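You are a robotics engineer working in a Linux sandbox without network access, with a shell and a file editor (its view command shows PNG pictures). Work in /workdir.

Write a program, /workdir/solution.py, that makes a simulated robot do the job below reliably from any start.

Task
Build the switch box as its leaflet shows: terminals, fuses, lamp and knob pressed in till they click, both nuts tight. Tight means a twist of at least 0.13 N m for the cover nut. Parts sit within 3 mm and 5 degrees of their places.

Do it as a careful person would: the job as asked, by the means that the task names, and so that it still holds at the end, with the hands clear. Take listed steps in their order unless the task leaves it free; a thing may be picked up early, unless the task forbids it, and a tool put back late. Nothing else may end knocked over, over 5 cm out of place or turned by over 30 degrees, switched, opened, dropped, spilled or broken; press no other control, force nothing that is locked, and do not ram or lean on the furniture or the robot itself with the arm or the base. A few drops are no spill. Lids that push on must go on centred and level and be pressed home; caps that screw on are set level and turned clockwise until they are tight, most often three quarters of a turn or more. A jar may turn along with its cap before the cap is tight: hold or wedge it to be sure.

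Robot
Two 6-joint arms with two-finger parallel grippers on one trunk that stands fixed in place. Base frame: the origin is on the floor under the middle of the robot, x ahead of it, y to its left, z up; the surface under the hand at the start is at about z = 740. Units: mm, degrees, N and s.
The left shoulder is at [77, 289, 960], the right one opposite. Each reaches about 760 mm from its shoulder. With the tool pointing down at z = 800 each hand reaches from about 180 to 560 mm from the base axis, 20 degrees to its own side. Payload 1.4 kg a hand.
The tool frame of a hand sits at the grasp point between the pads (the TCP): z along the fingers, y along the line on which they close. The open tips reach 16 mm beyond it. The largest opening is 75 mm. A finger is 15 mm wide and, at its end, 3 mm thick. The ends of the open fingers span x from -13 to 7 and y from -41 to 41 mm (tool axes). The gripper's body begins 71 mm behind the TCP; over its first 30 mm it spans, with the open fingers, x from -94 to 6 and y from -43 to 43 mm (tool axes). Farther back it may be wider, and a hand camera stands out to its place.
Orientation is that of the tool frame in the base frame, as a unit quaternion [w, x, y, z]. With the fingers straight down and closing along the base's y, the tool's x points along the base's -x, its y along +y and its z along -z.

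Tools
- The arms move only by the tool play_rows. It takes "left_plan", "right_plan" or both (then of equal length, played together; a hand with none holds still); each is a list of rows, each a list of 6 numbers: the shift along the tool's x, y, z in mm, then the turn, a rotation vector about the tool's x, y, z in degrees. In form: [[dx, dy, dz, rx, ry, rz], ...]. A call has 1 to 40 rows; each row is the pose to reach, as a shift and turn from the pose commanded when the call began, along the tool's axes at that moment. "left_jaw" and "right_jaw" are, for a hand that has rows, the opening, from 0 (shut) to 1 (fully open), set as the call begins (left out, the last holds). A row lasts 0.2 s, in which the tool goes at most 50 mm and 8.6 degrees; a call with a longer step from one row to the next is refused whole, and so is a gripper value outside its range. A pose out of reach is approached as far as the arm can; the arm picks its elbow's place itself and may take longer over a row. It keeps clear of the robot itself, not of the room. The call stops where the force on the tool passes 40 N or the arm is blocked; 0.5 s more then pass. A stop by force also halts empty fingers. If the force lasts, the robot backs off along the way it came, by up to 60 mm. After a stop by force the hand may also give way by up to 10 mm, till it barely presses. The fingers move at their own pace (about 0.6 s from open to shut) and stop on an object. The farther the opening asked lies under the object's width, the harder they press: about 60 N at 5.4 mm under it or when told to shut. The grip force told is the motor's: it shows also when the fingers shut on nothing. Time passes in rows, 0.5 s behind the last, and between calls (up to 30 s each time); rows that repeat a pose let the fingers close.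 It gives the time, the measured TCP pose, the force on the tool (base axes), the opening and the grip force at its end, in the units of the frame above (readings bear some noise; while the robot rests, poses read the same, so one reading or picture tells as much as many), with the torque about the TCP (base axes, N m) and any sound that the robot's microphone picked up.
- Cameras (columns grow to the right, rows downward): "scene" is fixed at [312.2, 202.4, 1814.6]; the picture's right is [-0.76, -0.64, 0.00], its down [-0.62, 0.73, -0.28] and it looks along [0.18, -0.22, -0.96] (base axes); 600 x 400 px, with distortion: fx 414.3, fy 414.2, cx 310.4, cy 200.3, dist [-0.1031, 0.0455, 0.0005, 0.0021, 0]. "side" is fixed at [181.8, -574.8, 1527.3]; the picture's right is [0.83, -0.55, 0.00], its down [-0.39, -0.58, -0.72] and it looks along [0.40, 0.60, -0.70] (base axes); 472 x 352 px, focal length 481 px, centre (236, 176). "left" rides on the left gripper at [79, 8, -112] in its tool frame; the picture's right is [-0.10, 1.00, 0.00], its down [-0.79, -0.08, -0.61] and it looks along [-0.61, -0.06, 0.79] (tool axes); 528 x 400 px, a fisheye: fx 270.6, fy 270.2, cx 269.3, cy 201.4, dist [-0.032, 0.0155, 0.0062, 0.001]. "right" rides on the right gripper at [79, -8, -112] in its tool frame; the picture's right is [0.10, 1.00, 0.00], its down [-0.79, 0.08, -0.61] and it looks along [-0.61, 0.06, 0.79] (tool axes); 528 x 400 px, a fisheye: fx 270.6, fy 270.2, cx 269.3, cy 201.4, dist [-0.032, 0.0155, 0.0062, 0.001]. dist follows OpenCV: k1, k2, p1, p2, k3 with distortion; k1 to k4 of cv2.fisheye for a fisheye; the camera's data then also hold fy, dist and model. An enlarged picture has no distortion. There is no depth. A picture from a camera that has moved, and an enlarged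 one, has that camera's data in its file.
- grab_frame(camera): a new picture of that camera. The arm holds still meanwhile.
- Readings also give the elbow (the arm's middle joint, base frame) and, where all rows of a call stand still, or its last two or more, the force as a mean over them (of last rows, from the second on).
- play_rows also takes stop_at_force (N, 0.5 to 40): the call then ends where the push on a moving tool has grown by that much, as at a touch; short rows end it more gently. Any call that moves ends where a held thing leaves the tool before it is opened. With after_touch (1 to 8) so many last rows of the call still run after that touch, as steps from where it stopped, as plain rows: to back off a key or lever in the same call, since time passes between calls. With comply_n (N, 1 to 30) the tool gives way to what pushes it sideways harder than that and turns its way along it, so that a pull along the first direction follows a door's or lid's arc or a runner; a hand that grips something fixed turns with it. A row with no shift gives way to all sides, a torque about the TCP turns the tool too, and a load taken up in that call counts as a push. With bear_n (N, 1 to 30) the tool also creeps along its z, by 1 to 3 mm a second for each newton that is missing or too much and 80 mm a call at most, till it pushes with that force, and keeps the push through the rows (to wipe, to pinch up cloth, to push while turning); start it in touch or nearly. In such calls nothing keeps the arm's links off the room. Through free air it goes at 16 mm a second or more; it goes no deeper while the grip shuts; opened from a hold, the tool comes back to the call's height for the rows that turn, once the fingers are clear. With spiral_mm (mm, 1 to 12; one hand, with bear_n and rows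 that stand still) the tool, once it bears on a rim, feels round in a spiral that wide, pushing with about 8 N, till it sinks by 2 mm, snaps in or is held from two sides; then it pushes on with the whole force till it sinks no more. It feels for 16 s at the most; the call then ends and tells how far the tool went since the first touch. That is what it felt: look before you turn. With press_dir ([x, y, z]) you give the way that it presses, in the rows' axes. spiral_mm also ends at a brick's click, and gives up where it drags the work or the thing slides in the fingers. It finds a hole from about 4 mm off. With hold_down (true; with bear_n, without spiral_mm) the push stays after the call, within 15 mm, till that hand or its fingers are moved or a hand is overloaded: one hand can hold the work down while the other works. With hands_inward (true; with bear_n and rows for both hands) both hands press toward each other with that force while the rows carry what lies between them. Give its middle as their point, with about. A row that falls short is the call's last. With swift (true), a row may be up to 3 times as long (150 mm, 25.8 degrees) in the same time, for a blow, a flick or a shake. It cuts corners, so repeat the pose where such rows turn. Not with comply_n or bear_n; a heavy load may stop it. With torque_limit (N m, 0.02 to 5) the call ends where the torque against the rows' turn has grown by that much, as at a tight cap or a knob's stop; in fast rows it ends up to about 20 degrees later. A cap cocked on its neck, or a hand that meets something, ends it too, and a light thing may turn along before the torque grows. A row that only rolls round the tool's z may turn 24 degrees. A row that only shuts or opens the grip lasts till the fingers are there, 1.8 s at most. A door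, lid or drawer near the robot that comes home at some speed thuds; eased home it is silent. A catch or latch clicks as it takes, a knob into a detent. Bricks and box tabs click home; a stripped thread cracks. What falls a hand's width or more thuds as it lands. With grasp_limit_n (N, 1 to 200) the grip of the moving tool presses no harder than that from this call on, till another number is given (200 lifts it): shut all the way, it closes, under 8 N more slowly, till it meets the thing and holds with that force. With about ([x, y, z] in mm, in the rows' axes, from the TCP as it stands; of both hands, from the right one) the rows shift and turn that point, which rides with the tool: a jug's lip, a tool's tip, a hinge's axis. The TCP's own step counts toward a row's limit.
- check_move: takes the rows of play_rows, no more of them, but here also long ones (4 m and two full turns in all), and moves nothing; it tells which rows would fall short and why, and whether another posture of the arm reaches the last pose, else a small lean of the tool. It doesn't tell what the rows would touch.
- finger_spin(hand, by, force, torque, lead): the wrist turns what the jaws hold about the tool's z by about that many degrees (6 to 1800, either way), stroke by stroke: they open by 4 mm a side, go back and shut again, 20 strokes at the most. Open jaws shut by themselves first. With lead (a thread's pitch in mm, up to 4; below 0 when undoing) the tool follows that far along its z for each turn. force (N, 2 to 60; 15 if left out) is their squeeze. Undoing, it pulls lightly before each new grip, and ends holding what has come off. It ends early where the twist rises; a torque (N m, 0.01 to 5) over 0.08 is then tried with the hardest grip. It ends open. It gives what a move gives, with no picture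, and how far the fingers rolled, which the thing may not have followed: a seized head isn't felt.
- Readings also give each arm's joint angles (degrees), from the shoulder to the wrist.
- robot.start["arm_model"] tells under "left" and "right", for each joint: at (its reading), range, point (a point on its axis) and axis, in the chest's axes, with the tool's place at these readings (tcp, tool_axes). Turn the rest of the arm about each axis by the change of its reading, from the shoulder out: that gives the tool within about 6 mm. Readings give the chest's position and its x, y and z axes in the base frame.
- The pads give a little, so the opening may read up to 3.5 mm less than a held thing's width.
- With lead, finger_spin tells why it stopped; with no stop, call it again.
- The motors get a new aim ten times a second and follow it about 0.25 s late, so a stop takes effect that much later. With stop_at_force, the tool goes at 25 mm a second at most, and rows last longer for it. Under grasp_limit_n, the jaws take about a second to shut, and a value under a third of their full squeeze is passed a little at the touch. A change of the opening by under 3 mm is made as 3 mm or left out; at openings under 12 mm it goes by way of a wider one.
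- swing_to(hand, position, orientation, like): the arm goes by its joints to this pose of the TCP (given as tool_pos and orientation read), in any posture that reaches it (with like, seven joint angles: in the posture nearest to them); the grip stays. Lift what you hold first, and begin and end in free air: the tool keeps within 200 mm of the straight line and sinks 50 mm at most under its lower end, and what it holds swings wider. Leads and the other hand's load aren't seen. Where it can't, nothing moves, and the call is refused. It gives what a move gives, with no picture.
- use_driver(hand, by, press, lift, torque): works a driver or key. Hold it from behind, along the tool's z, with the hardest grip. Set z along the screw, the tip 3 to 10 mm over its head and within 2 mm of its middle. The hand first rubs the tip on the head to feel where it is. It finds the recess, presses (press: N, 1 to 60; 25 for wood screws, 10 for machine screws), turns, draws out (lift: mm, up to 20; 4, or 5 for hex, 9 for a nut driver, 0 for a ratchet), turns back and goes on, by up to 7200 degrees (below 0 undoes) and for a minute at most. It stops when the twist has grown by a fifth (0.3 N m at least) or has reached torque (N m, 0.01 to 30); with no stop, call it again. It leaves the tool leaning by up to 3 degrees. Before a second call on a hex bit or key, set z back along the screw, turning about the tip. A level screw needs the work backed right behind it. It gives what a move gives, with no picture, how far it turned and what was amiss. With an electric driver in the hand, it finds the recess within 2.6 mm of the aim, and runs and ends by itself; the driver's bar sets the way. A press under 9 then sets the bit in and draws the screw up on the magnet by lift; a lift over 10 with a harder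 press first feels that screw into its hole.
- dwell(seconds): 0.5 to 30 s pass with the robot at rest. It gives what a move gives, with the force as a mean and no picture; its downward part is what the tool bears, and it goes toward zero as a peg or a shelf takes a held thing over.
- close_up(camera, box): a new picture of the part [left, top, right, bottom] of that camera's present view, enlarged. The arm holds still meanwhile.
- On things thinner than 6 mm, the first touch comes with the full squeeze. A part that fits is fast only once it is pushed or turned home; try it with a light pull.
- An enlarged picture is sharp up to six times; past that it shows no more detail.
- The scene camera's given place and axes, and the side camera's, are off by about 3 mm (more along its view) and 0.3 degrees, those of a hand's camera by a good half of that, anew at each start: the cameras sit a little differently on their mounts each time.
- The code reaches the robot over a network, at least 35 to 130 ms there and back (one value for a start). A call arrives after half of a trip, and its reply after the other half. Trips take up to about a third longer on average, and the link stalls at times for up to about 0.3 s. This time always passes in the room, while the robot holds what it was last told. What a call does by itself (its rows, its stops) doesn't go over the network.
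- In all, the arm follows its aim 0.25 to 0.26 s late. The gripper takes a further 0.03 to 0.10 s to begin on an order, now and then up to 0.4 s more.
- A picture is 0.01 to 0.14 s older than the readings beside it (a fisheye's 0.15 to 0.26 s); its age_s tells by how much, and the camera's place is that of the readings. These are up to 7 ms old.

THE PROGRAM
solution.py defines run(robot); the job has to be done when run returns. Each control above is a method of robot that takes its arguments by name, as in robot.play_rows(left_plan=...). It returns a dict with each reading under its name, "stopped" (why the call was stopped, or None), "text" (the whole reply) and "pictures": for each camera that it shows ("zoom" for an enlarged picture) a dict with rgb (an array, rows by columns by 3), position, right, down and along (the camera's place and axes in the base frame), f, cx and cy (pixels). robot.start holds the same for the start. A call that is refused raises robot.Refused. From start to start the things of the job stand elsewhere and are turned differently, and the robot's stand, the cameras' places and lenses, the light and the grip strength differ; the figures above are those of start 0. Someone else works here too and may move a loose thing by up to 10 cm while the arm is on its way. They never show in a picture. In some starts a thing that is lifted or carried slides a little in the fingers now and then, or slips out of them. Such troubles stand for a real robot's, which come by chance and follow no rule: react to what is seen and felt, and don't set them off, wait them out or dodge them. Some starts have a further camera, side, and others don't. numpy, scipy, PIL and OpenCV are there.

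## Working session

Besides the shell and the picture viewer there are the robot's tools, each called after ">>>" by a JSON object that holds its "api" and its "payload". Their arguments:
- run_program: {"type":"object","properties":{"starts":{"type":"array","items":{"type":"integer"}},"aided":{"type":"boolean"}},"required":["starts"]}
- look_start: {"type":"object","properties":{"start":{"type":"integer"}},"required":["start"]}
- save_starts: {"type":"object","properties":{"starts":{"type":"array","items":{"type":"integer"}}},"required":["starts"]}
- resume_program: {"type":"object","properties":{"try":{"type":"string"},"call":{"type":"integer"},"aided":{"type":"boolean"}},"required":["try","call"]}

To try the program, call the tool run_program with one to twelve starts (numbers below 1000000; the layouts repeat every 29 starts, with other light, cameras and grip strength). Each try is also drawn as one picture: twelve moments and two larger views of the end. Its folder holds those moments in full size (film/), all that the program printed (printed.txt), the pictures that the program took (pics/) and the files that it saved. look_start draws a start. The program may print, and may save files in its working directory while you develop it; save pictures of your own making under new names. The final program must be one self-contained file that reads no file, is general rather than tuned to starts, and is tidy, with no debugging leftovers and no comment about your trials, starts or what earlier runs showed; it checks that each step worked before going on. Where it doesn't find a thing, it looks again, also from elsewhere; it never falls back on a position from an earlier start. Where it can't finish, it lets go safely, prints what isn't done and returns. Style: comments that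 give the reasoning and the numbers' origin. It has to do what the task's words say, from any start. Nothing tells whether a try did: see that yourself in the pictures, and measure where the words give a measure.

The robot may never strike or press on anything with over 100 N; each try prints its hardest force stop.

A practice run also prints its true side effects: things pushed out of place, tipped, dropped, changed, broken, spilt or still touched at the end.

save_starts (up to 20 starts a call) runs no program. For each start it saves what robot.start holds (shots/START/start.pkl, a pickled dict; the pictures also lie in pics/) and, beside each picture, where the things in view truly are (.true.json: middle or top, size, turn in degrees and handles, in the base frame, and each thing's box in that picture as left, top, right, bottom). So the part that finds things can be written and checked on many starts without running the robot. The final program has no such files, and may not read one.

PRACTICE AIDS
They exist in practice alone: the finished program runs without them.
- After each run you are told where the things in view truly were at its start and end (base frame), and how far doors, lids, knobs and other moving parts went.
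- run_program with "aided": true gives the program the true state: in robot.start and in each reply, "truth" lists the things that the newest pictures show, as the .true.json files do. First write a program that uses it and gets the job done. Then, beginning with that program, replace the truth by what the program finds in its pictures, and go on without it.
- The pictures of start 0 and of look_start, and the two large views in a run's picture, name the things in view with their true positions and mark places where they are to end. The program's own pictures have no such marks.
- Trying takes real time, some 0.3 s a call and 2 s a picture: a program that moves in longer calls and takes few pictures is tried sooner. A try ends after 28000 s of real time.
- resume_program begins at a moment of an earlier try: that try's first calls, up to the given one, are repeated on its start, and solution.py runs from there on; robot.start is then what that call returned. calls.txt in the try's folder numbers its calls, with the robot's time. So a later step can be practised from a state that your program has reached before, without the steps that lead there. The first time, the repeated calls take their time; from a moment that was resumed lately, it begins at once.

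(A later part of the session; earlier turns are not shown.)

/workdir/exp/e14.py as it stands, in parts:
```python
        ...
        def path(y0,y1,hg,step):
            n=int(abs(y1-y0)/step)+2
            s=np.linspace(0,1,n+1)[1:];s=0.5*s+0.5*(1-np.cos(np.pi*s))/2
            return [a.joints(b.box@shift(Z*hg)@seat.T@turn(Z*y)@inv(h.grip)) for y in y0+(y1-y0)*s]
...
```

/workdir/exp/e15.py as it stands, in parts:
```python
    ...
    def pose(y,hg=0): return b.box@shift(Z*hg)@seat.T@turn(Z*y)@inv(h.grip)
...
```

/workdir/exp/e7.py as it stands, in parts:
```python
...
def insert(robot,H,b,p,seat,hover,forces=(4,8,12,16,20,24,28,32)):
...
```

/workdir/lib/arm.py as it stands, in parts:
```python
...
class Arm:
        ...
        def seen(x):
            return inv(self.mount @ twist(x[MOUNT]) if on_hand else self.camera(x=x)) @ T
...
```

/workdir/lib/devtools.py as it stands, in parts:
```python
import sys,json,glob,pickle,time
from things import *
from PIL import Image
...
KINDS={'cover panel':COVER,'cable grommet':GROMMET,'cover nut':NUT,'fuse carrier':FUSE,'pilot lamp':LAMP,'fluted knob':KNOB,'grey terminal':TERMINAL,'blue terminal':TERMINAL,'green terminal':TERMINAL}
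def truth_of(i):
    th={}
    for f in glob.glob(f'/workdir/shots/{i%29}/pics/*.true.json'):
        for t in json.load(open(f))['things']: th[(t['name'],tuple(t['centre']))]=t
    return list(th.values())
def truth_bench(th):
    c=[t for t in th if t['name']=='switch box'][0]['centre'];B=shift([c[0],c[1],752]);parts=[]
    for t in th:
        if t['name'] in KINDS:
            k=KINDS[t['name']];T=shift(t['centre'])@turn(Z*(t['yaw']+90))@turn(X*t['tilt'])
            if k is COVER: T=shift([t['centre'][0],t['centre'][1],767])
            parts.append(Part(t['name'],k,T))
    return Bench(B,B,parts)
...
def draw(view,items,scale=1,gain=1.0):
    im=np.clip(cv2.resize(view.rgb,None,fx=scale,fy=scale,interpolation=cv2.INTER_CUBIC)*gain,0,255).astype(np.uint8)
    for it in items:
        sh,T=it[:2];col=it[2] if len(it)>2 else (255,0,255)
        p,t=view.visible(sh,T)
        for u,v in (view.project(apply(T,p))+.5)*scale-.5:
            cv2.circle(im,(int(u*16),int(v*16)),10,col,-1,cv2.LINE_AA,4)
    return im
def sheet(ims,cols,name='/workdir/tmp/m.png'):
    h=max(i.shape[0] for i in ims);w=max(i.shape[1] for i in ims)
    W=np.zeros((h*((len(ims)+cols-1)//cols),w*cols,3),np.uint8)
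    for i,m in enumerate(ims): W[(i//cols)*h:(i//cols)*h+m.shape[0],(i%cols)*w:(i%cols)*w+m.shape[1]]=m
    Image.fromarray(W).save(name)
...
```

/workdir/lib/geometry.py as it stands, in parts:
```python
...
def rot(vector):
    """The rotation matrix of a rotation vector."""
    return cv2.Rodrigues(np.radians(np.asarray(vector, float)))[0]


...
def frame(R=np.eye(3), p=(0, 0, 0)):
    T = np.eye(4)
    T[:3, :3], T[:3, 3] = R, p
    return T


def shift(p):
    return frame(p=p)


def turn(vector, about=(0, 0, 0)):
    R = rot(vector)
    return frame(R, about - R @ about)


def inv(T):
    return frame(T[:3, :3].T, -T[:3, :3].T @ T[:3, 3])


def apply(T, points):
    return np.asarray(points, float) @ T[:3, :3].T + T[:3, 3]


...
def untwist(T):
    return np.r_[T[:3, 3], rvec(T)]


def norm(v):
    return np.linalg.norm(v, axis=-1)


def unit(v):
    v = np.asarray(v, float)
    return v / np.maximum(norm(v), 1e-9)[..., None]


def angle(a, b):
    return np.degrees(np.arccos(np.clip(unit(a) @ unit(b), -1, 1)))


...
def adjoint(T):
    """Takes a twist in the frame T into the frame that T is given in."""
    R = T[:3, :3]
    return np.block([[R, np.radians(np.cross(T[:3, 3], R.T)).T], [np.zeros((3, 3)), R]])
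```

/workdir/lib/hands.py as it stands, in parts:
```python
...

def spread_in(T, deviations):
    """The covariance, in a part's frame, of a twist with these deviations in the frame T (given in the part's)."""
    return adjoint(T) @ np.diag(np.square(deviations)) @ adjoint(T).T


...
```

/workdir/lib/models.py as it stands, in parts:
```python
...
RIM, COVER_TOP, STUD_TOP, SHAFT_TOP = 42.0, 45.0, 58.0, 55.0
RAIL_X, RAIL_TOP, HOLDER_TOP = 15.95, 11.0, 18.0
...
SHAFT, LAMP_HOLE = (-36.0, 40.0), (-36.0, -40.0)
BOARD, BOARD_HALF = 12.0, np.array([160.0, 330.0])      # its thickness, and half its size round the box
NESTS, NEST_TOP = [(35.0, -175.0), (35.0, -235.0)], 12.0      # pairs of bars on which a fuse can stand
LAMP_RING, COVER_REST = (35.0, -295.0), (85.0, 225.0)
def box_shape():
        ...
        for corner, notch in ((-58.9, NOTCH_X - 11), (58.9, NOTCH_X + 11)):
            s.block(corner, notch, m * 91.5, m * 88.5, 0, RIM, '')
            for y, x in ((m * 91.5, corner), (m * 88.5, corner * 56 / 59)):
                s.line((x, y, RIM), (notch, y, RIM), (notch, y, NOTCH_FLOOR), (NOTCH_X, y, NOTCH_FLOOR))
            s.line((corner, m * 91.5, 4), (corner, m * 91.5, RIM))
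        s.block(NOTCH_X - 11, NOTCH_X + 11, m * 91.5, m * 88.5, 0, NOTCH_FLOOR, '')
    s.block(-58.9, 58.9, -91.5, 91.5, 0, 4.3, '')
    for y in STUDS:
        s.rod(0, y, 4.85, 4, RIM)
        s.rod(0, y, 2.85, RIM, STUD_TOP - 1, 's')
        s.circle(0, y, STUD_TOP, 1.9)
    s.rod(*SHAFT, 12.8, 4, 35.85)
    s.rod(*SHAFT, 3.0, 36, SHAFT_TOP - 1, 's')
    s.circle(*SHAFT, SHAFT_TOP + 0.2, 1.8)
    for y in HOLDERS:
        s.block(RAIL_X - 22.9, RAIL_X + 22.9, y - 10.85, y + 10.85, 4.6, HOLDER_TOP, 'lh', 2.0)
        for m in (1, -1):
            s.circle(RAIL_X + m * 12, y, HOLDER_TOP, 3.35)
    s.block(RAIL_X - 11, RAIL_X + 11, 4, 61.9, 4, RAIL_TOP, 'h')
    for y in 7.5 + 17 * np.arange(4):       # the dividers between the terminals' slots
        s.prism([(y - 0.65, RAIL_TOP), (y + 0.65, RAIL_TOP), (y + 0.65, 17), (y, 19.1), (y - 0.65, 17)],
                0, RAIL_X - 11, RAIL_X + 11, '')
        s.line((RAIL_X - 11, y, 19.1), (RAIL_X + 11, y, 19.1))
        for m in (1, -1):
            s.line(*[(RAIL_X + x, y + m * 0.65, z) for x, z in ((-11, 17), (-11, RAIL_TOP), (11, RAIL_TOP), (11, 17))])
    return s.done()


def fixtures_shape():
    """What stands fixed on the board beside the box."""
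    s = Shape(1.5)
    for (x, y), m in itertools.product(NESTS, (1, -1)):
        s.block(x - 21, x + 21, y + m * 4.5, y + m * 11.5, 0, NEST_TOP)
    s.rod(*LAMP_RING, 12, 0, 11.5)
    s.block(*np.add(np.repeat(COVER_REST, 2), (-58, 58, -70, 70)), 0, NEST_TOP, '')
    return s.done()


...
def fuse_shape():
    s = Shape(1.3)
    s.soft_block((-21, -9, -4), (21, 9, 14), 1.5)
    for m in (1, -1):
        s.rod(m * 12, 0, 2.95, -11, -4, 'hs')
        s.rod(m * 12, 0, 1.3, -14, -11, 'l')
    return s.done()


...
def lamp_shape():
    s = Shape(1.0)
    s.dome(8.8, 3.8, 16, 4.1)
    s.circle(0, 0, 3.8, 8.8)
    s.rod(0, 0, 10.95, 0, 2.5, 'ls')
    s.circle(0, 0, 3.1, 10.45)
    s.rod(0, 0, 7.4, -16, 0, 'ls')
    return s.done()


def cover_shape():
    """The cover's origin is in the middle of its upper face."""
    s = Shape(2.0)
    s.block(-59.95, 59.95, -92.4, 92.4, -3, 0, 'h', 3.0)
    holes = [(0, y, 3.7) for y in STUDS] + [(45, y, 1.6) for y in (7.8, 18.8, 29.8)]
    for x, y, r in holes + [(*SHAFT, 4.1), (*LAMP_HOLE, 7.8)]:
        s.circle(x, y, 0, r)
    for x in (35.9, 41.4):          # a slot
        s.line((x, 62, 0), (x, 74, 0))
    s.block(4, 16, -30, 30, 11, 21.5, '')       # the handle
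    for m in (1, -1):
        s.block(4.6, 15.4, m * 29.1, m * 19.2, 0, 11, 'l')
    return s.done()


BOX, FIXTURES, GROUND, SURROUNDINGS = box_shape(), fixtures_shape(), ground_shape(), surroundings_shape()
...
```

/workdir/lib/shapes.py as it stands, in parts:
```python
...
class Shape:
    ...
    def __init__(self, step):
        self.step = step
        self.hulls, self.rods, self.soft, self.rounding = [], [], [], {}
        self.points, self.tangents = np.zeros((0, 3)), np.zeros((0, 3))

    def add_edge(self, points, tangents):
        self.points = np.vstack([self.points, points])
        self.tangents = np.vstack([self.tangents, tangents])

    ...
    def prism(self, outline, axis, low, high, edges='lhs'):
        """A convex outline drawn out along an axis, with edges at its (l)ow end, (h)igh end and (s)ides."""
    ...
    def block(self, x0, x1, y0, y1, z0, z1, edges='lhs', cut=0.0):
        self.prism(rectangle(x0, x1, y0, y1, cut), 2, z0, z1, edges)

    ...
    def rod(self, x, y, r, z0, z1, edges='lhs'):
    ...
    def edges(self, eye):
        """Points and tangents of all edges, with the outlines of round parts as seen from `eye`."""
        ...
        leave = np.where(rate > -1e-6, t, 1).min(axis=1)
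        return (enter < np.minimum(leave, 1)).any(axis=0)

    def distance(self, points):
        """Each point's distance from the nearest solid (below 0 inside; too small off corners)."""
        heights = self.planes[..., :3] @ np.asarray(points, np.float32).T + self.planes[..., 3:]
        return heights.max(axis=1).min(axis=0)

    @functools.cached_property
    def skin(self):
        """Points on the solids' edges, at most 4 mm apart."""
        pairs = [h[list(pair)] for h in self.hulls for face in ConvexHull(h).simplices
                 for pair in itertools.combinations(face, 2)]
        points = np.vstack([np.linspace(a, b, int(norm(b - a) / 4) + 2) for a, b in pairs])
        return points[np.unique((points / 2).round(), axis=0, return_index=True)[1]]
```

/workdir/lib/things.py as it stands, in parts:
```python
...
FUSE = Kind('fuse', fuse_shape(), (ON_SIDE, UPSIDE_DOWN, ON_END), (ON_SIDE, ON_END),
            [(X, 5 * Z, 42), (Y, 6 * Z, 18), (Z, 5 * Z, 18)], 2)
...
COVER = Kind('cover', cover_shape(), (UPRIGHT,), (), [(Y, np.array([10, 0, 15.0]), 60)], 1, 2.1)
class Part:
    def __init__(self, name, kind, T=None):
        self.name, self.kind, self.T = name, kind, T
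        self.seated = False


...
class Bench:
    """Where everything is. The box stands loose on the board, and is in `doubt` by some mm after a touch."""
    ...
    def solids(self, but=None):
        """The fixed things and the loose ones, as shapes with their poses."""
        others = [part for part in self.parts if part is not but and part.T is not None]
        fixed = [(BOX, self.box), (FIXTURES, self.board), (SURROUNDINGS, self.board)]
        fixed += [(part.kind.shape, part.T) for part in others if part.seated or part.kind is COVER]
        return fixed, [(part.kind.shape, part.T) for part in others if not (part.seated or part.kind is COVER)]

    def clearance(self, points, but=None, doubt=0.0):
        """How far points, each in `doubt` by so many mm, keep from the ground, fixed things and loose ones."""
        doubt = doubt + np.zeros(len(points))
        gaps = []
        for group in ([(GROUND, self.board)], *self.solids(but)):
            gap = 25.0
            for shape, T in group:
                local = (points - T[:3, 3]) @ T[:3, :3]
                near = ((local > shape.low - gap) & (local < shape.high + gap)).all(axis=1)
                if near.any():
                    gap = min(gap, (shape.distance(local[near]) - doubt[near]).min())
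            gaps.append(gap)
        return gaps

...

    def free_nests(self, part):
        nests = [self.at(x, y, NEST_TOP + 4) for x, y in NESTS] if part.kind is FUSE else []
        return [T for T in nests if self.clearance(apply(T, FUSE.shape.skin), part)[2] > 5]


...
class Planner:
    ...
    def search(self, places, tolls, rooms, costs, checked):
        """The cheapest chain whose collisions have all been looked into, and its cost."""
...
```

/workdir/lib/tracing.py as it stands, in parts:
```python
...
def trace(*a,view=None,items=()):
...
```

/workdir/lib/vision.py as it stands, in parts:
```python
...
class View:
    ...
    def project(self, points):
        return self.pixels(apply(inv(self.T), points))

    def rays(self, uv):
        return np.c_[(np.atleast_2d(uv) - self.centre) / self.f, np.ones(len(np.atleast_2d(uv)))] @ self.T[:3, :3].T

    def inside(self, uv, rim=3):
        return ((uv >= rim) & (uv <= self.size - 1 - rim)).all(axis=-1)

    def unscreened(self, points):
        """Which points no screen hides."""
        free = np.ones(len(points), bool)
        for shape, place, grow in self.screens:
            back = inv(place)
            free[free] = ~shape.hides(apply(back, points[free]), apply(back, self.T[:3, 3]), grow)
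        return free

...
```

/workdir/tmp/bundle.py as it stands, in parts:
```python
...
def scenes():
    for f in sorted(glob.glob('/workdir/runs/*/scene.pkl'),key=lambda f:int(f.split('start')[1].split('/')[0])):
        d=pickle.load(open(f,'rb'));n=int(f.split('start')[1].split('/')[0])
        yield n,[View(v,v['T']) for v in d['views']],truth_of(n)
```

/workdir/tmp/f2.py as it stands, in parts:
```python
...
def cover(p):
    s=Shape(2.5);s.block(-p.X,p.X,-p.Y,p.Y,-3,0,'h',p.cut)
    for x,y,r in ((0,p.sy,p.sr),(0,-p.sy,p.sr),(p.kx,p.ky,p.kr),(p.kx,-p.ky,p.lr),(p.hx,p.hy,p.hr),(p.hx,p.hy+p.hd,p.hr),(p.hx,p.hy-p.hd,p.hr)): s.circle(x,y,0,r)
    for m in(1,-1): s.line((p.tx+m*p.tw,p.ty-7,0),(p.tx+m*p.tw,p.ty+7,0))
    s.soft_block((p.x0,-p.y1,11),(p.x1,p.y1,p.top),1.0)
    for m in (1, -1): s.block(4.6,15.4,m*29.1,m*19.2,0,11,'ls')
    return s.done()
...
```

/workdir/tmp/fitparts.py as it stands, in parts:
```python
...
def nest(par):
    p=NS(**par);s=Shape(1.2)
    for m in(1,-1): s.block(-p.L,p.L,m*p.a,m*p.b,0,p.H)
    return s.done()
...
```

View /workdir/tmp/m.png

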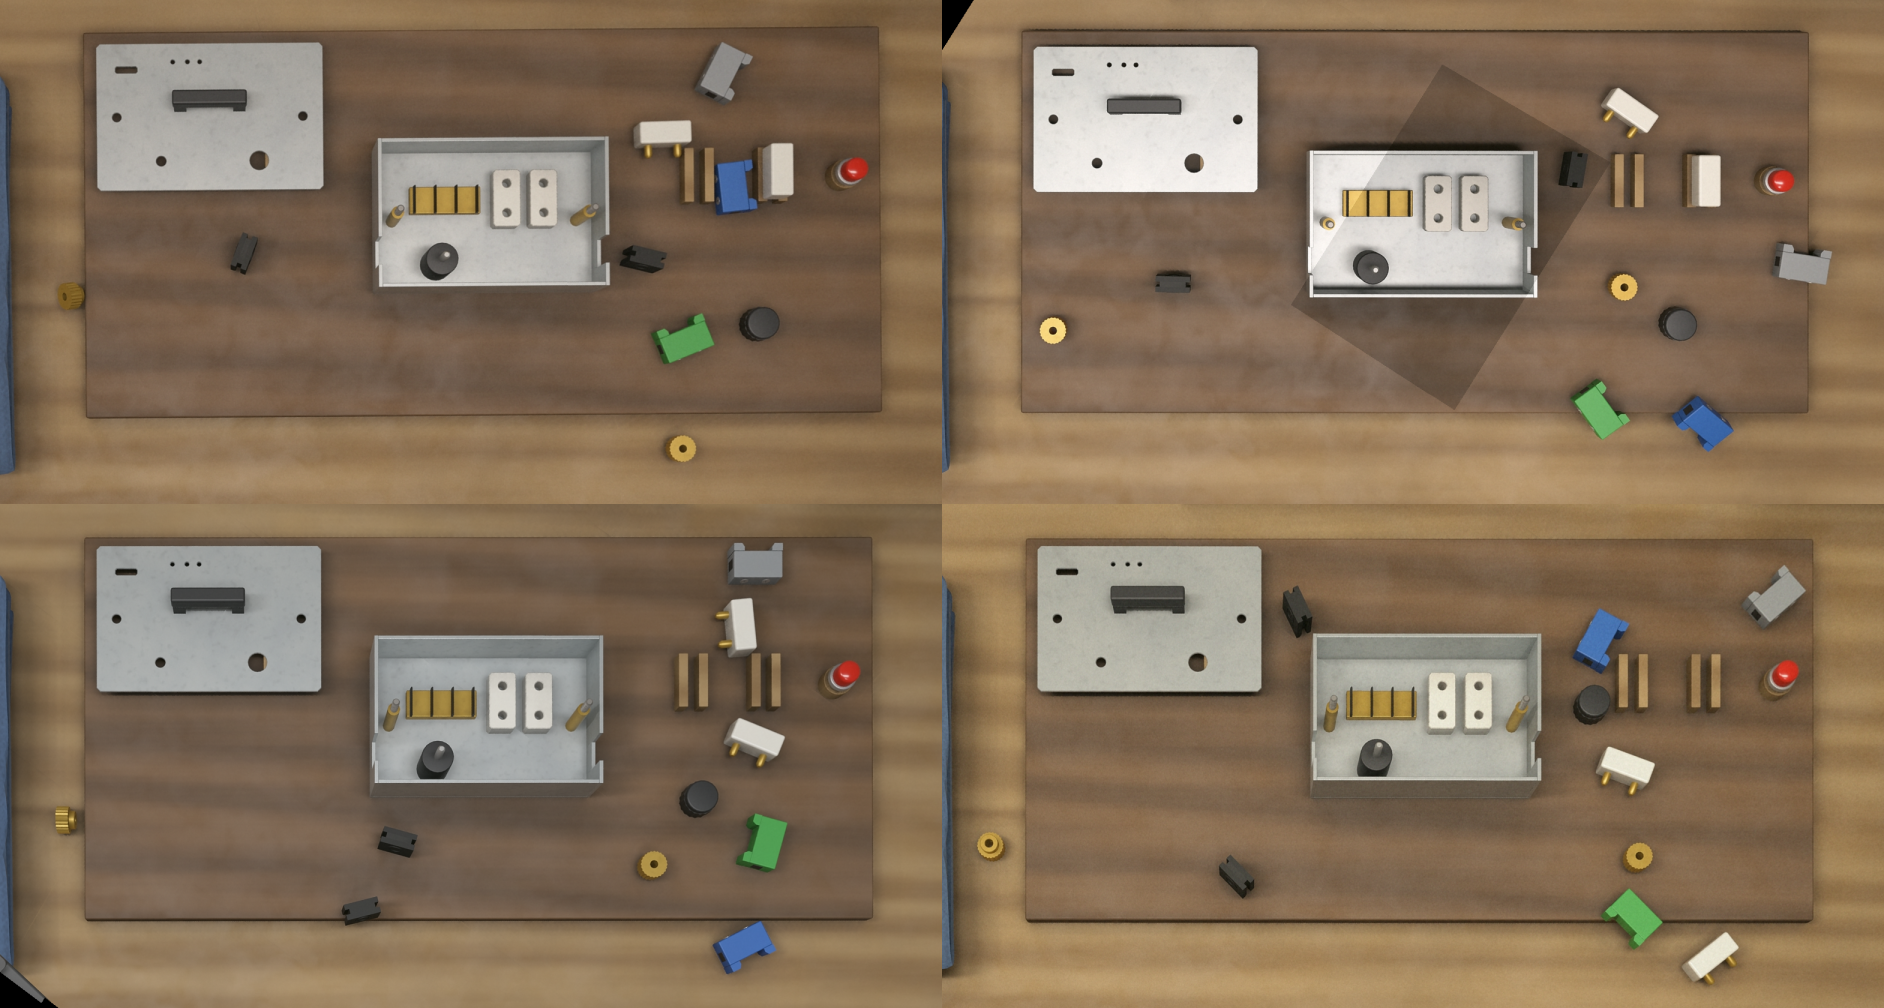

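```bash
cd /workdir && cat > tmp/c1.py <<'E'
import sys;sys.path.insert(0,'/workdir/tmp')
from bundle import *
import collections
S=collections.defaultdict(list)
for n,(c,f),th in scenes():
    b=truth_bench(th)
    fit=max((Fit([f],BOX,s,(8,8,0.3,.1,.1,1),prior=b.box) for s in search(f,BOX,b.box,30,(0,),2)),key=lambda x:x.found)
    off=fit.T@inv(b.box)
    lg=np.log(cv2.GaussianBlur(f.rgb.astype(np.float32),(0,0),1.2)+10)
    def at(P):
        uv=f.project(P).round().astype(int);uv=uv[f.inside(uv)];return lg[uv[:,1],uv[:,0]]
    g=np.array([(x,y,0) for x in range(-150,151,6) for y in range(-320,321,6)])
    ref=np.median(at(apply(fit.T,g)),axis=0)
    S['ref'].append(ref[None]-np.log(100))
    g2=g[(g[:,0]<-80)&(np.abs(g[:,1])<100)];S['board'].append(at(apply(fit.T,g2))-ref)
    S['table'].append(at(apply(fit.T,[(x,y,-12) for x in (-215,-200,-185,178) for y in range(-300,300,9)]))-ref)
    S['nest'].append(at(apply(fit.T,[(35+x,-175+y,12) for x in range(-15,16,3) for y in (-8,8)]))-ref)
    S['box'].append(at(apply(fit.T,[(x,y,4) for x in range(-35,-15,3) for y in range(-60,0,4)]))-ref)
    S['cover'].append(at(apply(fit.T,[(85+x,225+y,15) for x in range(-25,-5,3) for y in range(-60,60,6)]))-ref)
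    for t in th:
        if t['name'] in KINDS and t['name']!='cover panel':
            r={'cover nut':7,'pilot lamp':3}.get(t['name'],4.5);p=np.array(t['centre'],float);p[2]=t['foot_top_z'][1]-3
            S[t['name']].append(at(apply(off,[p+rot(Z*a)@X*r for a in range(0,360,20)]))-ref)
for k,v in S.items():
    m=np.array([np.median(x,axis=0) for x in v if len(x)]);a=np.vstack(v)
    F=lambda x:np.c_[x[:,1],x[:,0]-x[:,1],x[:,2]-x[:,1]]
    print(f'{k:15s}',np.median(F(m),axis=0),'sd',F(m).std(axis=0),'pct',np.percentile(F(a),[3,97],axis=0).T.round(2).tolist())
E
python3 tmp/c1.py
```

```text
ref             [ 0.08  0.21 -0.22] sd [0.09 0.02 0.02] pct [[-0.01, 0.37], [0.18, 0.23], [-0.27, -0.19]]
board           [ 0.01 -0.01  0.02] sd [0.03 0.   0.01] pct [[-0.22, 0.1], [-0.05, 0.01], [-0.02, 0.06]]
table           [ 0.27 -0.02 -0.09] sd [0.01 0.01 0.01] pct [[0.05, 0.39], [-0.04, 0.02], [-0.13, -0.03]]
nest            [ 0.31 -0.01 -0.11] sd [0.05 0.04 0.08] pct [[0.17, 0.76], [-0.18, 0.02], [-0.13, 0.17]]
box             [ 0.65 -0.2   0.19] sd [0.06 0.01 0.01] pct [[0.55, 0.78], [-0.23, -0.19], [0.19, 0.21]]
cover           [ 0.58 -0.2   0.19] sd [0.06 0.01 0.01] pct [[0.49, 0.77], [-0.23, -0.19], [0.17, 0.21]]
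cable grommet   [-0.34 -0.18  0.16] sd [0.06 0.01 0.01] pct [[-0.54, -0.27], [-0.19, -0.16], [0.12, 0.17]]
grey terminal   [ 0.4 -0.2  0.2] sd [0.04 0.01 0.01] pct [[0.27, 0.48], [-0.21, -0.17], [0.17, 0.21]]
blue terminal   [ 0.18 -0.54  0.61] sd [0.05 0.06 0.03] pct [[0.03, 0.3], [-0.69, -0.41], [0.51, 0.66]]
green terminal  [ 0.52 -0.73 -0.34] sd [0.03 0.05 0.04] pct [[0.38, 0.55], [-0.83, -0.59], [-0.43, -0.27]]
fuse carrier    [ 0.77 -0.18  0.16] sd [0.05 0.02 0.02] pct [[0.14, 0.81], [-0.23, -0.11], [0.09, 0.21]]
cover nut       [ 0.52 -0.02 -0.43] sd [0.12 0.04 0.05] pct [[0.08, 0.68], [-0.19, 0.02], [-0.52, -0.29]]
pilot lamp      [-0.59  1.08 -0.07] sd [0.04 0.04 0.02] pct [[-0.68, 0.47], [0.14, 1.14], [-0.12, 0.18]]
fluted knob     [-0.22 -0.18  0.18] sd [0.12 0.01 0.01] pct [[-0.41, 0.02], [-0.2, -0.15], [0.16, 0.2]]
```

```bash
cd /workdir && cat tmp/p1.py; cat exp/e9.py | head -70; grep -v -e lead -e settle runs/016_start5/trace.txt | cut -c1-170 | sed -n 1,60p
```

```text
import sys,time;sys.path.insert(0,'/workdir/lib')
t=time.time()
from devtools import *
print('import',time.time()-t,[len(k.grasps) for k in (TERMINAL,FUSE,GROMMET,NUT,KNOB,LAMP,COVER)],len(SKIN))
for i in map(int,sys.argv[1:]):
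    b=truth_bench(truth_of(i));R=FakeRobot(i);arms=[Arm(R,h) for h in SIDE]
    def of(n): return [p for p in b.parts if p.name.startswith(n)]
    steps=[(of(c)[0],b.at(RAIL_X,y,18.6)) for c,y in zip(('green','blue','grey'),SLOTS)]
    steps+=[(p,b.at(RAIL_X,y,23.5)) for p,y in zip(of('fuse'),HOLDERS)]
    steps+=[(p,b.at(NOTCH_X,np.sign(m)*90,29.5)) for p,m in zip(sorted(of('cable'),key=lambda p:p.T[1,3]),(-1,1))]
    steps+=[(of('cover p')[0],b.at(0,0,45))]+[(p,b.at(0,m*76,55)) for p,m in zip(sorted(of('cover n'),key=lambda p:p.T[1,3]),(-1,1))]
    steps+=[(of('fluted')[0],b.at(*SHAFT,54)),(of('pilot')[0],b.at(*LAMP_HOLE,45.2))]
    print('start',i,b.box[1,3])
    for p,seat in steps:
        t=time.time();k=p.kind
        fc=np.where((k.widths==22)|(k.widths==25)|(k.widths==28)|((k is TERMINAL)&(k.widths==14)),np.inf,0)+0.5*(1+k.grasps[:,2,2])
        pl=Planner(b,arms,p).plan(seat,fc)
        for m in pl or []: m.depth=k.depths[m.index]
        print('  ',p.name[:8],f'{time.time()-t:.1f}s',' | '.join(describe(m,b.box) for m in pl) if pl else 'NONE')
        p.T=seat;p.seated=True
import sys;sys.path.insert(0,'/workdir/lib')
from devtools import *
from hands import *
from tracing import *
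exec(open('/workdir/exp/e8.py').read().split('def run')[0])
def fit_in(H,b,p,seat):
    h,m=bring(H,b,p,seat);checkpoint((b,H,h,m),'held '+p.name)
    ok=h.seat(seat,m.end)
    h.release(RELEASE_ROOM+1);p.T=m.end;p.seated=True
    h.sight(m.end[:3,3],b.landmarks(seat));f=h.refit(p,m.end,(1,1,3,1,1,1))
    trace('SEATED',ok,p.name,untwist(inv(b.box)@f.T));checkpoint((b,H),'seated '+p.name)
def nut(H,b,p,y):
    seat=Seat('nut',(0,y,52.4),13,(),free=True);S=b.at(*seat.p);k=NUT
    fc=np.array([shortfall(strokes(h.arm,S,k.grasps)[1],200,60) for h in H.values()])[:,None]+final(k)
    h,m=bring(H,b,p,seat,fc);a=h.arm
    st,deg=strokes(a,S,m.grasp[None]);end=S@turn(Z*st[0]);trace('stroke',st,deg)
    checkpoint((b,H,h,m,seat,end,deg[0]),'held nut')
    h.travel(a.joints(shift(Z*LIFT)@end@inv(h.grip)))
    home,foot=h.land(seat,end,(0,0,0))
    a.ramp(a.pressing(shift(Z*8)@home,foot,3),3);trace('pushed',a.miss(home,foot),a.force,a.sounds)
    checkpoint((b,H,h,m,seat,end,deg[0]),'nut on stud')
    h.sight(end[:3,3]);h.check_grip();trace('nut at',untwist(inv(b.box)@a.tool()@h.grip))
def run(robot):
    b,H=restore(robot,'014_start5',32)
    for h in H.values(): h.arm.load=(0,None)
    def of(n): return sorted([p for p in b.parts if p.name.startswith(n)],key=lambda p:p.T[1,3])
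    for p,m in zip(of('cable'),(-1,1)): fit_in(H,b,p,Seat('g',(NOTCH_X,m*90,29.3),21,(6,),(0.45,2,1.2,1.5),7,True))
    fit_in(H,b,b.cover,Seat('c',(0,0,45),16,(4,),(0.6,2,0.8,0.35),4.5,True))
    fit_in(H,b,of('fluted')[0],Seat('knob',(*SHAFT,54),9,(8,16,24,30)))
    fit_in(H,b,of('pilot')[0],Seat('lamp',(*LAMP_HOLE,45.2),16,(8,16,24,30)))
    nut(H,b,of('cover n')[1],76)
[32 56s] PLAN cable grommet ['r w13 d10.0 CD15>CD15 (0.0,0.0)'] 
[35 63s] refit cable grommet 201 0.84 0.83 [407.37  -7.21 765.58] [-1.63 -0.21  0.58] [-0.19  0.49  0.13]  #13
[38 68s] at grasp [-0.31  0.47 -0.57 -0.28  0.05  0.05] 
[39 70s] shut 12.20 59.70 
[41 77s] grip cable grommet 12.20 130 0.74 0.10 [ 0.49 -0.09  0.02 -0.14  0.19 -0.07]  #14
[41 77s] CKPT 41 held cable grommet t= 85.10 
[43 82s] learn right 1 1019 0.82 6.75 [-1.49 -0.01 -2.1  -0.07  0.22 -0.03]  #15
[45 87s] learn right 1 813 0.84 1.75 [-0.92 -0.47 -0.87 -0.06  0.18 -0.03]  #16
[46 89s] grip cable grommet 12.20 130 0.77 0.02 [-0.11 -0.01  0.13  0.08 -0.17  0.08]  #17
[47 92s] landed [  0.12  -0.14 -21.82  -0.06   0.34   0.18] [-3.  -1.9  3.4] 
[48 96s] press 3 21.67 [  0.4   -0.04 -21.28  -0.02   0.26   0.18] [-4.9 -1.6  5.8] [] 
[51 104s] learn right 1 759 0.84 10.39 [ 0.57 -0.07  1.3   0.05 -0.06 -0.02]  #18
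[52 106s] grip cable grommet 12.20 130 0.72 0.00 [ 0.05  0.   -0.1  -0.02 -0.03 -0.04]  #19
[55 114s] landed [ -0.37  -0.04 -21.94  -0.11   0.32  -0.28] [-2.4 -1.3  3.2] 
[56 117s] press 3 21.44 [  0.66   0.34 -21.05  -0.07   0.2   -0.22] [-5.8 -3.   6.1] [] 
[59 124s] learn right 1 794 0.85 0.69 [ 0.16 -0.02  0.23  0.01 -0.   -0.04]  #20
[60 125s] grip cable grommet 12.20 130 0.76 0.00 [-0.03  0.    0.02  0.02 -0.05 -0.  ]  #21
[66 138s] landed [ -0.28  -0.31 -21.77  -0.06   0.52  -2.02] [-2.  -0.7  2.7] 
[67 141s] press 3 21.26 [ -0.74  -0.58 -20.87  -0.16   0.45  -0.96] [-4.  -1.7  5.3] [] 
[70 149s] learn right 1 783 0.84 2.98 [-0.54  0.35 -0.18  0.01  0.09  0.15]  #22
[71 150s] grip cable grommet 12.20 130 0.76 0.00 [ 0.02 -0.   -0.04 -0.04  0.1  -0.01]  #23
[73 155s] landed [ -0.23  -0.08 -21.75  -0.11   0.26  -0.03] [-1.8 -1.5  3.7] 
[74 159s] press 3 21.27 [  0.07   0.25 -20.88  -0.07   0.16  -0.  ] [-3.6 -2.3  6.1] [] 
[77 166s] learn right 1 796 0.84 0.59 [-0.05 -0.13  0.08 -0.01  0.04  0.04]  #24
[78 167s] grip cable grommet 12.20 130 0.76 0.00 [-0.04 -0.    0.01  0.06 -0.11  0.01]  #25
[82 177s] landed [  0.22   0.02 -19.09   0.07  -0.33  -0.44] [-2.5 -1.   1. ] 
[83 182s] press 3 12.87 [  2.35   0.49 -12.48   0.24  -0.71  -0.43] [ 1.2 -0.1  1.6] [] 
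[84 187s] press 6 -0.68 [ 3.7   1.08  1.46  0.32 -0.97 -0.31] [-0.2 -0.5  7.6] [] 
[88 195s] learn right 1 1002 0.85 9.11 [-0.95  0.39 -0.14  0.04  0.01 -0.21]  #26
[89 197s] refit cable grommet 160 0.77 2.58 [ 489.71 -120.42  782.01] [-1.29 -0.42  0.71] [0.32 0.24 0.73]  #27
[89 197s] SEATED True cable grommet [-31.29 -90.42  30.01   0.32   0.24   0.73] 
[89 197s] CKPT 89 seated cable grommet t= 136.70 
[89 197s] PLAN cable grommet ['l w13 d10.0 CD15>CD15 (0.0,0.0)'] 
[94 207s] refit cable grommet 202 0.76 0.96 [438.42 127.04 765.82] [-1.58  1.04  0.82] [ 0.01  0.5  -0.36]  #28
[96 211s] at grasp [-0.24  0.77  0.29  0.13  0.09 -0.02] 
[97 213s] shut 12.20 60.30 
[99 219s] grip cable grommet 12.20 128 0.79 0.18 [-0.7   0.11  0.47 -0.08  0.02  0.11]  #29
[99 219s] CKPT 99 held cable grommet t= 157.00 
[101 225s] learn left 1 1084 0.89 4.28 [-1.02  0.54 -0.74  0.08  0.05 -0.33]  #30
[103 229s] learn left 1 895 0.89 2.48 [-0.28 -0.17  0.28 -0.01  0.08 -0.13]  #31
[104 230s] grip cable grommet 12.20 128 0.80 0.01 [-0.05 -0.01  0.05  0.1  -0.01 -0.01]  #32
[106 237s] landed [ -0.49   0.09 -21.89   0.24   0.35  -0.21] [-5.5  2.8  2.6] 
[107 241s] press 3 21.47 [ -0.01  -0.13 -21.08   0.17   0.23  -0.2 ] [-2.6  0.8  5.3] [] 
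[110 248s] learn left 1 866 0.89 1.22 [-0.19 -0.28  0.19  0.03 -0.   -0.1 ]  #33
[111 249s] grip cable grommet 12.20 128 0.79 0.00 [-0.03 -0.    0.04  0.06 -0.07 -0.02]  #34
[114 256s] landed [  0.29  -0.43 -20.52   0.24  -0.04  -1.03] [-1.2  1.3  1.2] 
[115 260s] press 3 12.59 [  1.67  -0.89 -12.2   -0.04  -0.51  -0.96] [-0.6  0.1  0.9] [] 
[116 265s] press 6 -0.45 [ 2.33 -0.97  1.23 -0.4  -1.03 -0.63] [ 2.  -1.4  9.1] [] 
[120 273s] learn left 1 1100 0.89 8.61 [-1.22 -0.08 -0.34 -0.    0.04  0.16]  #35
[121 274s] refit cable grommet 154 0.90 0.59 [490.53  59.94 781.8 ] [-0.47 -0.06  0.5 ] [0.22 0.27 0.47]  #36
[121 274s] SEATED True cable grommet [-30.47  89.94  29.8    0.22   0.27   0.47] 
[121 274s] CKPT 121 seated cable grommet t= 182.00 
[121 274s] PLAN cover panel ['l w60 d10.0 CD35>CD35 (0.0,0.1)'] 
[123 278s] refit cover panel 406 0.92 3.23 [604.7  197.94 764.65] [-1.3   2.94 -2.35] [0.42 0.03 0.14]  #37
[127 285s] at grasp [ 1.48 -0.13  0.97  0.    0.14 -0.03] 
[128 289s] shut 59.70 59.50 
[130 296s] grip cover panel 59.70 346 0.81 0.96 [-2.02  0.1  -1.24  0.11 -0.45  0.04]  #38
[130 296s] CKPT 130 held cover panel t= 197.40 
[132 302s] learn left 1 662 0.78 9.52 [ 0.07  2.02  0.82  0.06 -0.04  0.22]  #39
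[134 307s] learn left 1 478 0.74 8.47 [ 0.11 -0.22 -0.42 -0.   -0.33 -0.01]  #40
```

```bash
cd /workdir && python3 - <<'E'
import re
s=open('lib/shapes.py').read()
s=s.replace("""        self.hulls, self.rods, self.soft, self.rounding = [], [], [], {}
""","""        self.hulls, self.rods, self.soft, self.rounding, self.tones = [], [], [], {}, {}
""")
s=s.replace("""    def add_edge(self""","""    def paint(self, tone):
        \"\"\"Gives the solid that was added last a colour of its own.\"\"\"
        self.tones[len(self.hulls) - 1] = tone

    def add_edge(self""")
s=s.replace("""    @functools.cached_property
    def skin""","""    def top(self, points):
        \"\"\"The height of the highest solid over or under each point (-inf beside them all).\"\"\"
        sides = self.planes[..., :2] @ np.asarray(points, np.float32)[:, :2].T + self.planes[..., 3:]
        up = self.planes[..., 2:3]
        z = np.where(up > 0.01, -sides / np.maximum(up, 0.01), np.inf).min(axis=1)
        return np.where((sides + up * z[:, None]).max(axis=1) < 0.05, z, -np.inf).max(axis=0)

    @functools.cached_property
    def skin""")
open('lib/shapes.py','w').write(s)
s=open('lib/models.py').read()
s=s.replace("""        s.rod(0, y, 4.85, 4, RIM)
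""","""        s.rod(0, y, 4.85, 4, RIM)
        s.paint('brass')
""")
s=s.replace("""    s.rod(*SHAFT, 12.8, 4, 35.85)
""","""    s.rod(*SHAFT, 12.8, 4, 35.85)
    s.paint('dark')
""")
s=s.replace("""4, 61.9, 4, RAIL_TOP, 'h')
""","""4, 61.9, 4, RAIL_TOP, 'h')
    s.paint('brass')
""")
s=s.replace("""                0, RAIL_X - 11, RAIL_X + 11, '')
""","""                0, RAIL_X - 11, RAIL_X + 11, '')
        s.paint('dark')
""")
s=s.replace("""        s.rod(m * 12, 0, 2.95, -11, -4, 'hs')
""","""        s.rod(m * 12, 0, 2.95, -11, -4, 'hs')
        s.paint('brass')
""")
s=s.replace("""    s.rod(0, 0, 10.95, 0, 2.5, 'ls')
""","""    s.rod(0, 0, 10.95, 0, 2.5, 'ls')
    s.paint('pale')
""")
s=s.replace("""    s.block(4, 16, -30, 30, 11, 21.5, '')       # the handle
""","""    s.block(4, 16, -30, 30, 11, 21.5, '')       # the handle
    s.paint('dark')
""")
s=s.replace("""m * 29.1, m * 19.2, 0, 11, 'l')
""","""m * 29.1, m * 19.2, 0, 11, 'l')
        s.paint('dark')
""")
s=s.replace("""    s.rod(*LAMP_RING, 12, 0, 11.5)
""","""    for a in range(0, 360, 45):
        s.prism([np.add(LAMP_RING, rot(Z * b)[:2, 0] * r) for b, r in ((a, 9), (a, 12.5), (a + 45, 12.5), (a + 45, 9))],
                2, 0, 11.5, '')
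""")
open('lib/models.py','w').write(s)
s=open('lib/things.py').read()
s=s.replace("""    def __init__(self, name, kind, T=None):
        self.name, self.kind, self.T = name, kind, T
""","""    def __init__(self, name, kind, tone, T=None):
        self.name, self.kind, self.tone, self.T = name, kind, tone, T
""")
s=s.replace("""    def clearance(self, points, but=None, doubt=0.0):""","""    def floor(self, points, but=None):
        \"\"\"The height of the fixed things under each point.\"\"\"
        fixed = [(GROUND, self.board)] + [solid for solid in self.solids(but)[0] if solid[0] is not SURROUNDINGS]
        return np.max([shape.top(apply(inv(T), points)) + T[2, 3] for shape, T in fixed], axis=0)

    def clearance(self, points, but=None, doubt=0.0):""")
open('lib/things.py','w').write(s)
s=open('lib/devtools.py').read()
s=s.replace("parts.append(Part(t['name'],k,T))","parts.append(Part(t['name'],k,TONES[t['name']],T))")
s=s.replace("def truth_of","TONES={'cover panel':'pale','cable grommet':'dark','cover nut':'brass','fuse carrier':'pale','pilot lamp':'red','fluted knob':'dark','grey terminal':'pale','blue terminal':'blue','green terminal':'green'}\ndef truth_of")
open('lib/devtools.py','w').write(s)
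E
cat > lib/finding.py <<'E'
from things import *

# ----------------------------------------------------------------------------------------------------
# Finding the things
# ----------------------------------------------------------------------------------------------------

# Hues as log(red / green) and log(blue / green) against the board's, which takes out the light's colour.
HUES = {'wood': (-0.01, -0.04), 'plain': (-0.19, 0.18), 'blue': (-0.54, 0.61), 'green': (-0.73, -0.34),
        'brass': (-0.02, -0.43), 'red': (1.08, -0.07)}
# Plain things by log(green) against the board's: black is -0.3, the grey terminal 0.4 and a fuse 0.77.
DARK_BELOW, PALE_ABOVE, FUSE_ABOVE = 0.1, -0.05, 0.58


def outlines(view, shape, T, tone=None):
    """The outlines of a shape's solids in a view; with a tone, of those that have it (pale, if not painted)."""
    return [cv2.convexHull(view.project(apply(T, hull)).round().astype(np.int32))
            for k, hull in enumerate(shape.hulls) if tone in (None, shape.tones.get(k, 'pale'))]


def fill(image, polygons, value, corner=(0, 0), rim=0):
    for polygon in polygons:
        cv2.fillConvexPoly(image, polygon - np.int32(corner), value)
        if rim:
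            cv2.polylines(image, [polygon - np.int32(corner)], True, value, 2 * rim)
    return image


def along_sight(view, T, z):
    """T, shifted along the line of sight till its origin is at the height z."""
    sight = T[:3, 3] - view.T[:3, 3]
    return shift(sight * (z - T[2, 3]) / sight[2]) @ T


def locate(view, shape, T, reach):
    """The best fit of a large thing that stands level, within `reach` mm of T and turned any way."""
    pixels, best = reach * view.f / norm(T[:3, 3] - view.T[:3, 3]), None
    for yaw in sorted(range(-87, 91, 3), key=abs):
        for S in search(view, shape, T @ turn(Z * yaw), pixels, count=2):
            start = along_sight(view, frame(T[:3, :3] @ rot(Z * yaw), S[:3, 3]), T[2, 3])
            fit = Fit([view], shape, start, (8, 8, 0.05, 0.02, 0.02, 3), (8, 6, 4, 2.5, 1.5, 1.2))
            best = fit if best is None or fit.found * fit.count > best.found * best.count else best
        if best.found > 0.65:
            break
    return best


class Finder:
    """Finds loose parts in one view: by colour, then by outline in every way that they may lie, then by edges."""

    def __init__(self, view, bench):
        self.view, self.bench, self.sightings = view, bench, {}
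        log = np.log(cv2.GaussianBlur(view.rgb.astype(np.float32), (0, 0), 1.2) + 10)
        board = apply(bench.board, [(x, y, 0) for x in range(-150, 151, 10) for y in range(-320, 321, 10)])
        board = view.project(board[view.inside(view.project(board)) & view.unscreened(board)]).astype(int)
        log -= np.median(log[board[:, 1], board[:, 0]], axis=0)
        self.level = log[..., 1]
        far = np.array([(log[..., 0] - self.level - red) ** 2 + (log[..., 2] - self.level - blue) ** 2
                        for red, blue in HUES.values()])
        like = np.exp((far.min(axis=0) - far) / 0.02)
        like = dict(zip(HUES, like / like.sum(axis=0)))
        like['dark'], like['pale'] = like['plain'] * (self.level < DARK_BELOW), like['plain'] * (self.level > PALE_ABOVE)
        # A pixel votes for a tone (1) or against it (-1); where a known thing has that tone, it says nothing.
        self.votes = {tone: 2 * share - 1 for tone, share in like.items()}
        for tone in ('pale', 'dark', 'brass'):
            fill(self.votes[tone], outlines(view, BOX, bench.box, tone), 0, rim=4)
        for part in bench.parts:
            if part.T is not None:
                self.strike_out(part)

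    def strike_out(self, part):
        shape = part.kind.shape
        for tone in {part.tone, *shape.tones.values(), 'pale', 'dark'}:
            own = outlines(self.view, shape, part.T, tone if part.kind is COVER else None)
            fill(self.votes[tone], own, 0, rim=3)

    def find(self, parts):
        """Gives these parts their poses, the surest first. Returns those that are not seen."""
        parts = list(parts)
        while parts:
            blobs = {tone: self.blobs(tone) for tone in {part.tone for part in parts}}
            options = [(*self.sighting(part, blob), part) for part in parts for blob in blobs[part.tone]]
            score, T, part = max(options, key=lambda option: option[0], default=(0, None, None))
            trace('found', part and part.name, score, T is not None and T[:3, 3], sorted(round(o[0], 2) for o in options if o[2] is part)[-3:])
            if score < 0.4:
                break
            part.T = T
            self.strike_out(part)
            parts.remove(part)
        return parts

    def blobs(self, tone):
        """Boxes round the patches of a tone: left, top, width, height and their area."""
        mask = cv2.morphologyEx(np.uint8(self.votes[tone] > 0.2), cv2.MORPH_OPEN, np.ones((7, 7)))
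        return [tuple(blob) for blob in cv2.connectedComponentsWithStats(mask)[2][1:] if blob[4] > 150]

    def ways(self, part, spot):
        """The poses that a part may have near a spot: level, in a nest, or leaning on the board's edge."""
        kind, bench = part.kind, self.bench
        local = apply(inv(bench.board), spot)
        leans = [np.eye(4)] + [turn(np.cross(Z, axis) * np.sign(local[k]) * degrees)
                               for k, axis in enumerate(bench.board[:3, :2].T) for degrees in (17, 33)
                               if abs(abs(local[k]) - BOARD_HALF[k] - 5) < 22]
        for lie, lean in itertools.product(kind.lies, leans):
            level = abs(lie[2, 2]) > 0.9
            for yaw in range(0, 360 // (len(kind.twins) if level else 1), 15):
                yield shift(spot) @ lean @ turn(Z * yaw) @ lie
        if kind is FUSE:
            yield from (T for T in bench.nests() if norm((T[:3, 3] - spot)[:2]) < 25)

    def rested(self, part, T):
        """T, shifted along the line of sight till the part rests on what is under it. A slight tilt is dropped."""
        lie = max(part.kind.lies, key=lambda lie: self.twin_up(part.kind, T, lie)[0])
        cosine, up = self.twin_up(part.kind, T, lie)
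        level = cosine > np.cos(np.radians(6))
        if level:
            T = frame(rot(np.degrees(np.cross(up, Z))) @ T[:3, :3], T[:3, 3])
        for _ in range(3):
            skin = apply(T, part.kind.shape.skin)
            sink = self.bench.floor(T[None, :3, 3], part)[0] - skin[:, 2].min() if level else np.percentile(self.bench.floor(skin, part) - skin[:, 2], 97)
            T = along_sight(self.view, T, T[2, 3] + sink)
        return T

    @staticmethod
    def twin_up(kind, T, lie):
        """The direction of the part at T that would be up in this lie, and its cosine with the vertical."""
        ups = (T @ kind.twins)[:, :3, :3] @ lie[2, :3]
        up = ups[ups[:, 2].argmax()]
        if kind.round and abs(lie[2, 2]) < 0.1:
            up = unit(Z - T[2, 2] * T[:3, 2])
        return up[2], up

    def sighting(self, part, blob):
        """How well (0 to 1) the part explains a blob, and in which pose."""
        key = part.kind, part.tone, blob
        if key not in self.sightings:
            self.sightings[key] = max(self.candidates(part, blob), key=lambda option: option[0], default=(0, None))
        return self.sightings[key]

    def candidates(self, part, blob):
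        view, shape = self.view, part.kind.shape
        middle = np.add(blob[:2], np.divide(blob[2:4], 2))
        ray = view.rays(middle)[0]
        far = (self.bench.board[2, 3] - view.T[2, 3]) / ray[2]
        spot, scale = view.T[:3, 3] + far * ray, view.f / far
        spot -= ray * (spot[2] - self.bench.floor(spot[None], part)[0] - 8) / ray[2] + 8 * Z
        if far < 0 or not 60 < blob[4] / scale ** 2 < 3500:
            return
        radius = int(1.3 * scale * part.kind.radius) + 8
        size = np.add(blob[2:4], 2 * radius)
        votes = np.max([cv2.getRectSubPix(self.votes[tone], size.tolist(), middle.tolist())
                        for tone in {part.tone, *shape.tones.values()}], axis=0)
        matches = []
        for T in self.ways(part, spot):
            at = view.project(T[:3, 3])
            outline = fill(np.zeros((2 * radius, 2 * radius), np.float32), outlines(view, shape, T), 1, at - radius)
            _, gain, _, corner = cv2.minMaxLoc(cv2.matchTemplate(votes, outline, cv2.TM_CCORR))
            ray = view.rays(middle - size / 2 + corner + radius + 0.5)[0]
            matches.append((gain, frame(T[:3, :3], view.T[:3, 3] + ray * (T[2, 3] - view.T[2, 3]) / ray[2])))
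        matches.sort(key=lambda match: -match[0])
        view.screens += (screens := [(BOX, self.bench.box, 0.5), (FIXTURES, self.bench.board, -1.0)])
        for gain, T in matches[:8]:
            if gain > max(0.75 * matches[0][0], 40 * scale ** 2):
                T = Fit([view], shape, T, spread_in(frame(T[:3, :3].T), (3, 3, 0.5, 6, 6, 10)), (4, 2.5, 1.5)).T
                T = self.rested(part, T)
                fit = Fit([view], shape, T, spread_in(frame(T[:3, :3].T), (1, 1, 0.1, 0.3, 0.3, 3)), (1.5, 1.2))
                inside = fill(np.zeros(votes.shape, np.uint8), outlines(view, shape, fit.T), 1, middle - size / 2) > 0
                filled = votes[inside].sum() / max(inside.sum(), min(blob[4], 1.3 * inside.sum()))
                score = (fit.found + filled) / 2
                if part.tone == 'pale':
                    light = np.percentile(cv2.getRectSubPix(self.level, size.tolist(), middle.tolist())[inside], 70)
                    score -= np.clip((FUSE_ABOVE - light) * (1 if part.kind is FUSE else -1), 0, 0.1)
                trace('  cand', part.name, fit.T[:3, 3], fit.T[2, :3], gain / scale ** 2, fit.found, filled, score)
                yield score, fit.T
        del view.screens[-len(screens):]
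E
python3 - <<'E'
s=open('/workdir/lib/things.py').read()
s=s.replace("""    def free_nests(self, part):
        nests = [self.at(x, y, NEST_TOP + 4) for x, y in NESTS] if part.kind is FUSE else []
        return [T for T in nests if self.clearance(apply(T, FUSE.shape.skin), part)[2] > 5]
""","""    def nests(self):
        \"\"\"The poses of a fuse in each nest.\"\"\"
        return [self.at(x, y, NEST_TOP + 4) for x, y in NESTS]

    def free_nests(self, part):
        return [T for T in self.nests() if part.kind is FUSE and self.clearance(apply(T, FUSE.shape.skin), part)[2] > 5]
""")
open('/workdir/lib/things.py','w').write(s)
s=open('/workdir/lib/hands.py').read()
blk='''def spread_in(T, deviations):
    """The covariance, in a part's frame, of a twist with these deviations in the frame T (given in the part's)."""
    return adjoint(T) @ np.diag(np.square(deviations)) @ adjoint(T).T
'''
s=s.replace(blk+'\n\n','').replace('from things import *','from finding import *')
open('/workdir/lib/hands.py','w').write(s)
open('/workdir/lib/geometry.py','a').write('\n\n'+blk)
E
cat > tmp/f3.py <<'E'
import sys;sys.path.insert(0,'/workdir/tmp')
from bundle import *
from finding import *
import tracing,os
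want=[int(a) for a in sys.argv[1:] if a.isdigit()];ims=[]
if os.path.exists('trace.txt'): os.remove('trace.txt')
tracing.S['on']=True
for n,(c,f),th in scenes():
    if want and n not in want: continue
    t0=time.time();tb=truth_bench(th);trace('SCENE',n)
    bc=locate(c,BOX,shift((520,20,752)),160);box=locate(f,BOX,bc.T,10);board=locate(f,GROUND,box.T,20)
    parts=[Part(p.name,p.kind,p.tone) for p in tb.parts];b=Bench(board.T,box.T,parts)
    cov=locate(f,COVER.shape,b.at(*COVER_REST,15),20);b.cover.T=cov.T;t1=time.time()
    miss=Finder(f,b).find([p for p in parts if p.T is None])
    off=tb.box@inv(board.T);bad=[]
    for p in parts:
        if p.T is None or p.kind is COVER: continue
        T=off@p.T;t=min([t for t in th if t['name']==p.name],key=lambda t:norm(t['centre']-T[:3,3]))
        d=T[:3,3]-t['centre'];dt=angle(T[:3,2],Z)-t['tilt']
        if norm(d)>3.5 or abs(dt)>7: bad.append(f"{p.name[:9]} d={d.round(0)} tilt {angle(T[:3,2],Z):.0f}/{t['tilt']}")
    print(n,f'{t1-t0:.1f}+{time.time()-t1:.1f}s',f'{bc.found:.2f} {box.found:.2f} {board.found:.2f} {cov.found:.2f}',untwist(inv(board.T)@box.T)[[0,1,5]].round(1),'MISSING '+str([p.name for p in miss]) if miss else '',bad,flush=True)
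    if want: ims.append(draw(f,[(p.kind.shape,p.T) for p in parts if p.T is not None]+[(BOX,b.box),(FIXTURES,b.board),(GROUND,b.board)]))
if ims: sheet(ims,1)
E
cd tmp && python3 f3.py 1 3
```

```text
1 0.9+5.9s 0.74 0.67 0.66 0.88 [ 0.4 -0.4 -0.1]  ['cover nut d=[-1.  1.  1.] tilt 122/52', 'fluted kn d=[-2. -1.  6.] tilt 90/0']
3 0.8+7.9s 0.74 0.82 0.75 0.81 [-0.6 -2.5 -0. ]  ['cover nut d=[-1. -2.  1.] tilt 9/0', 'fluted kn d=[ 1. -1.  6.] tilt 90/0']
```

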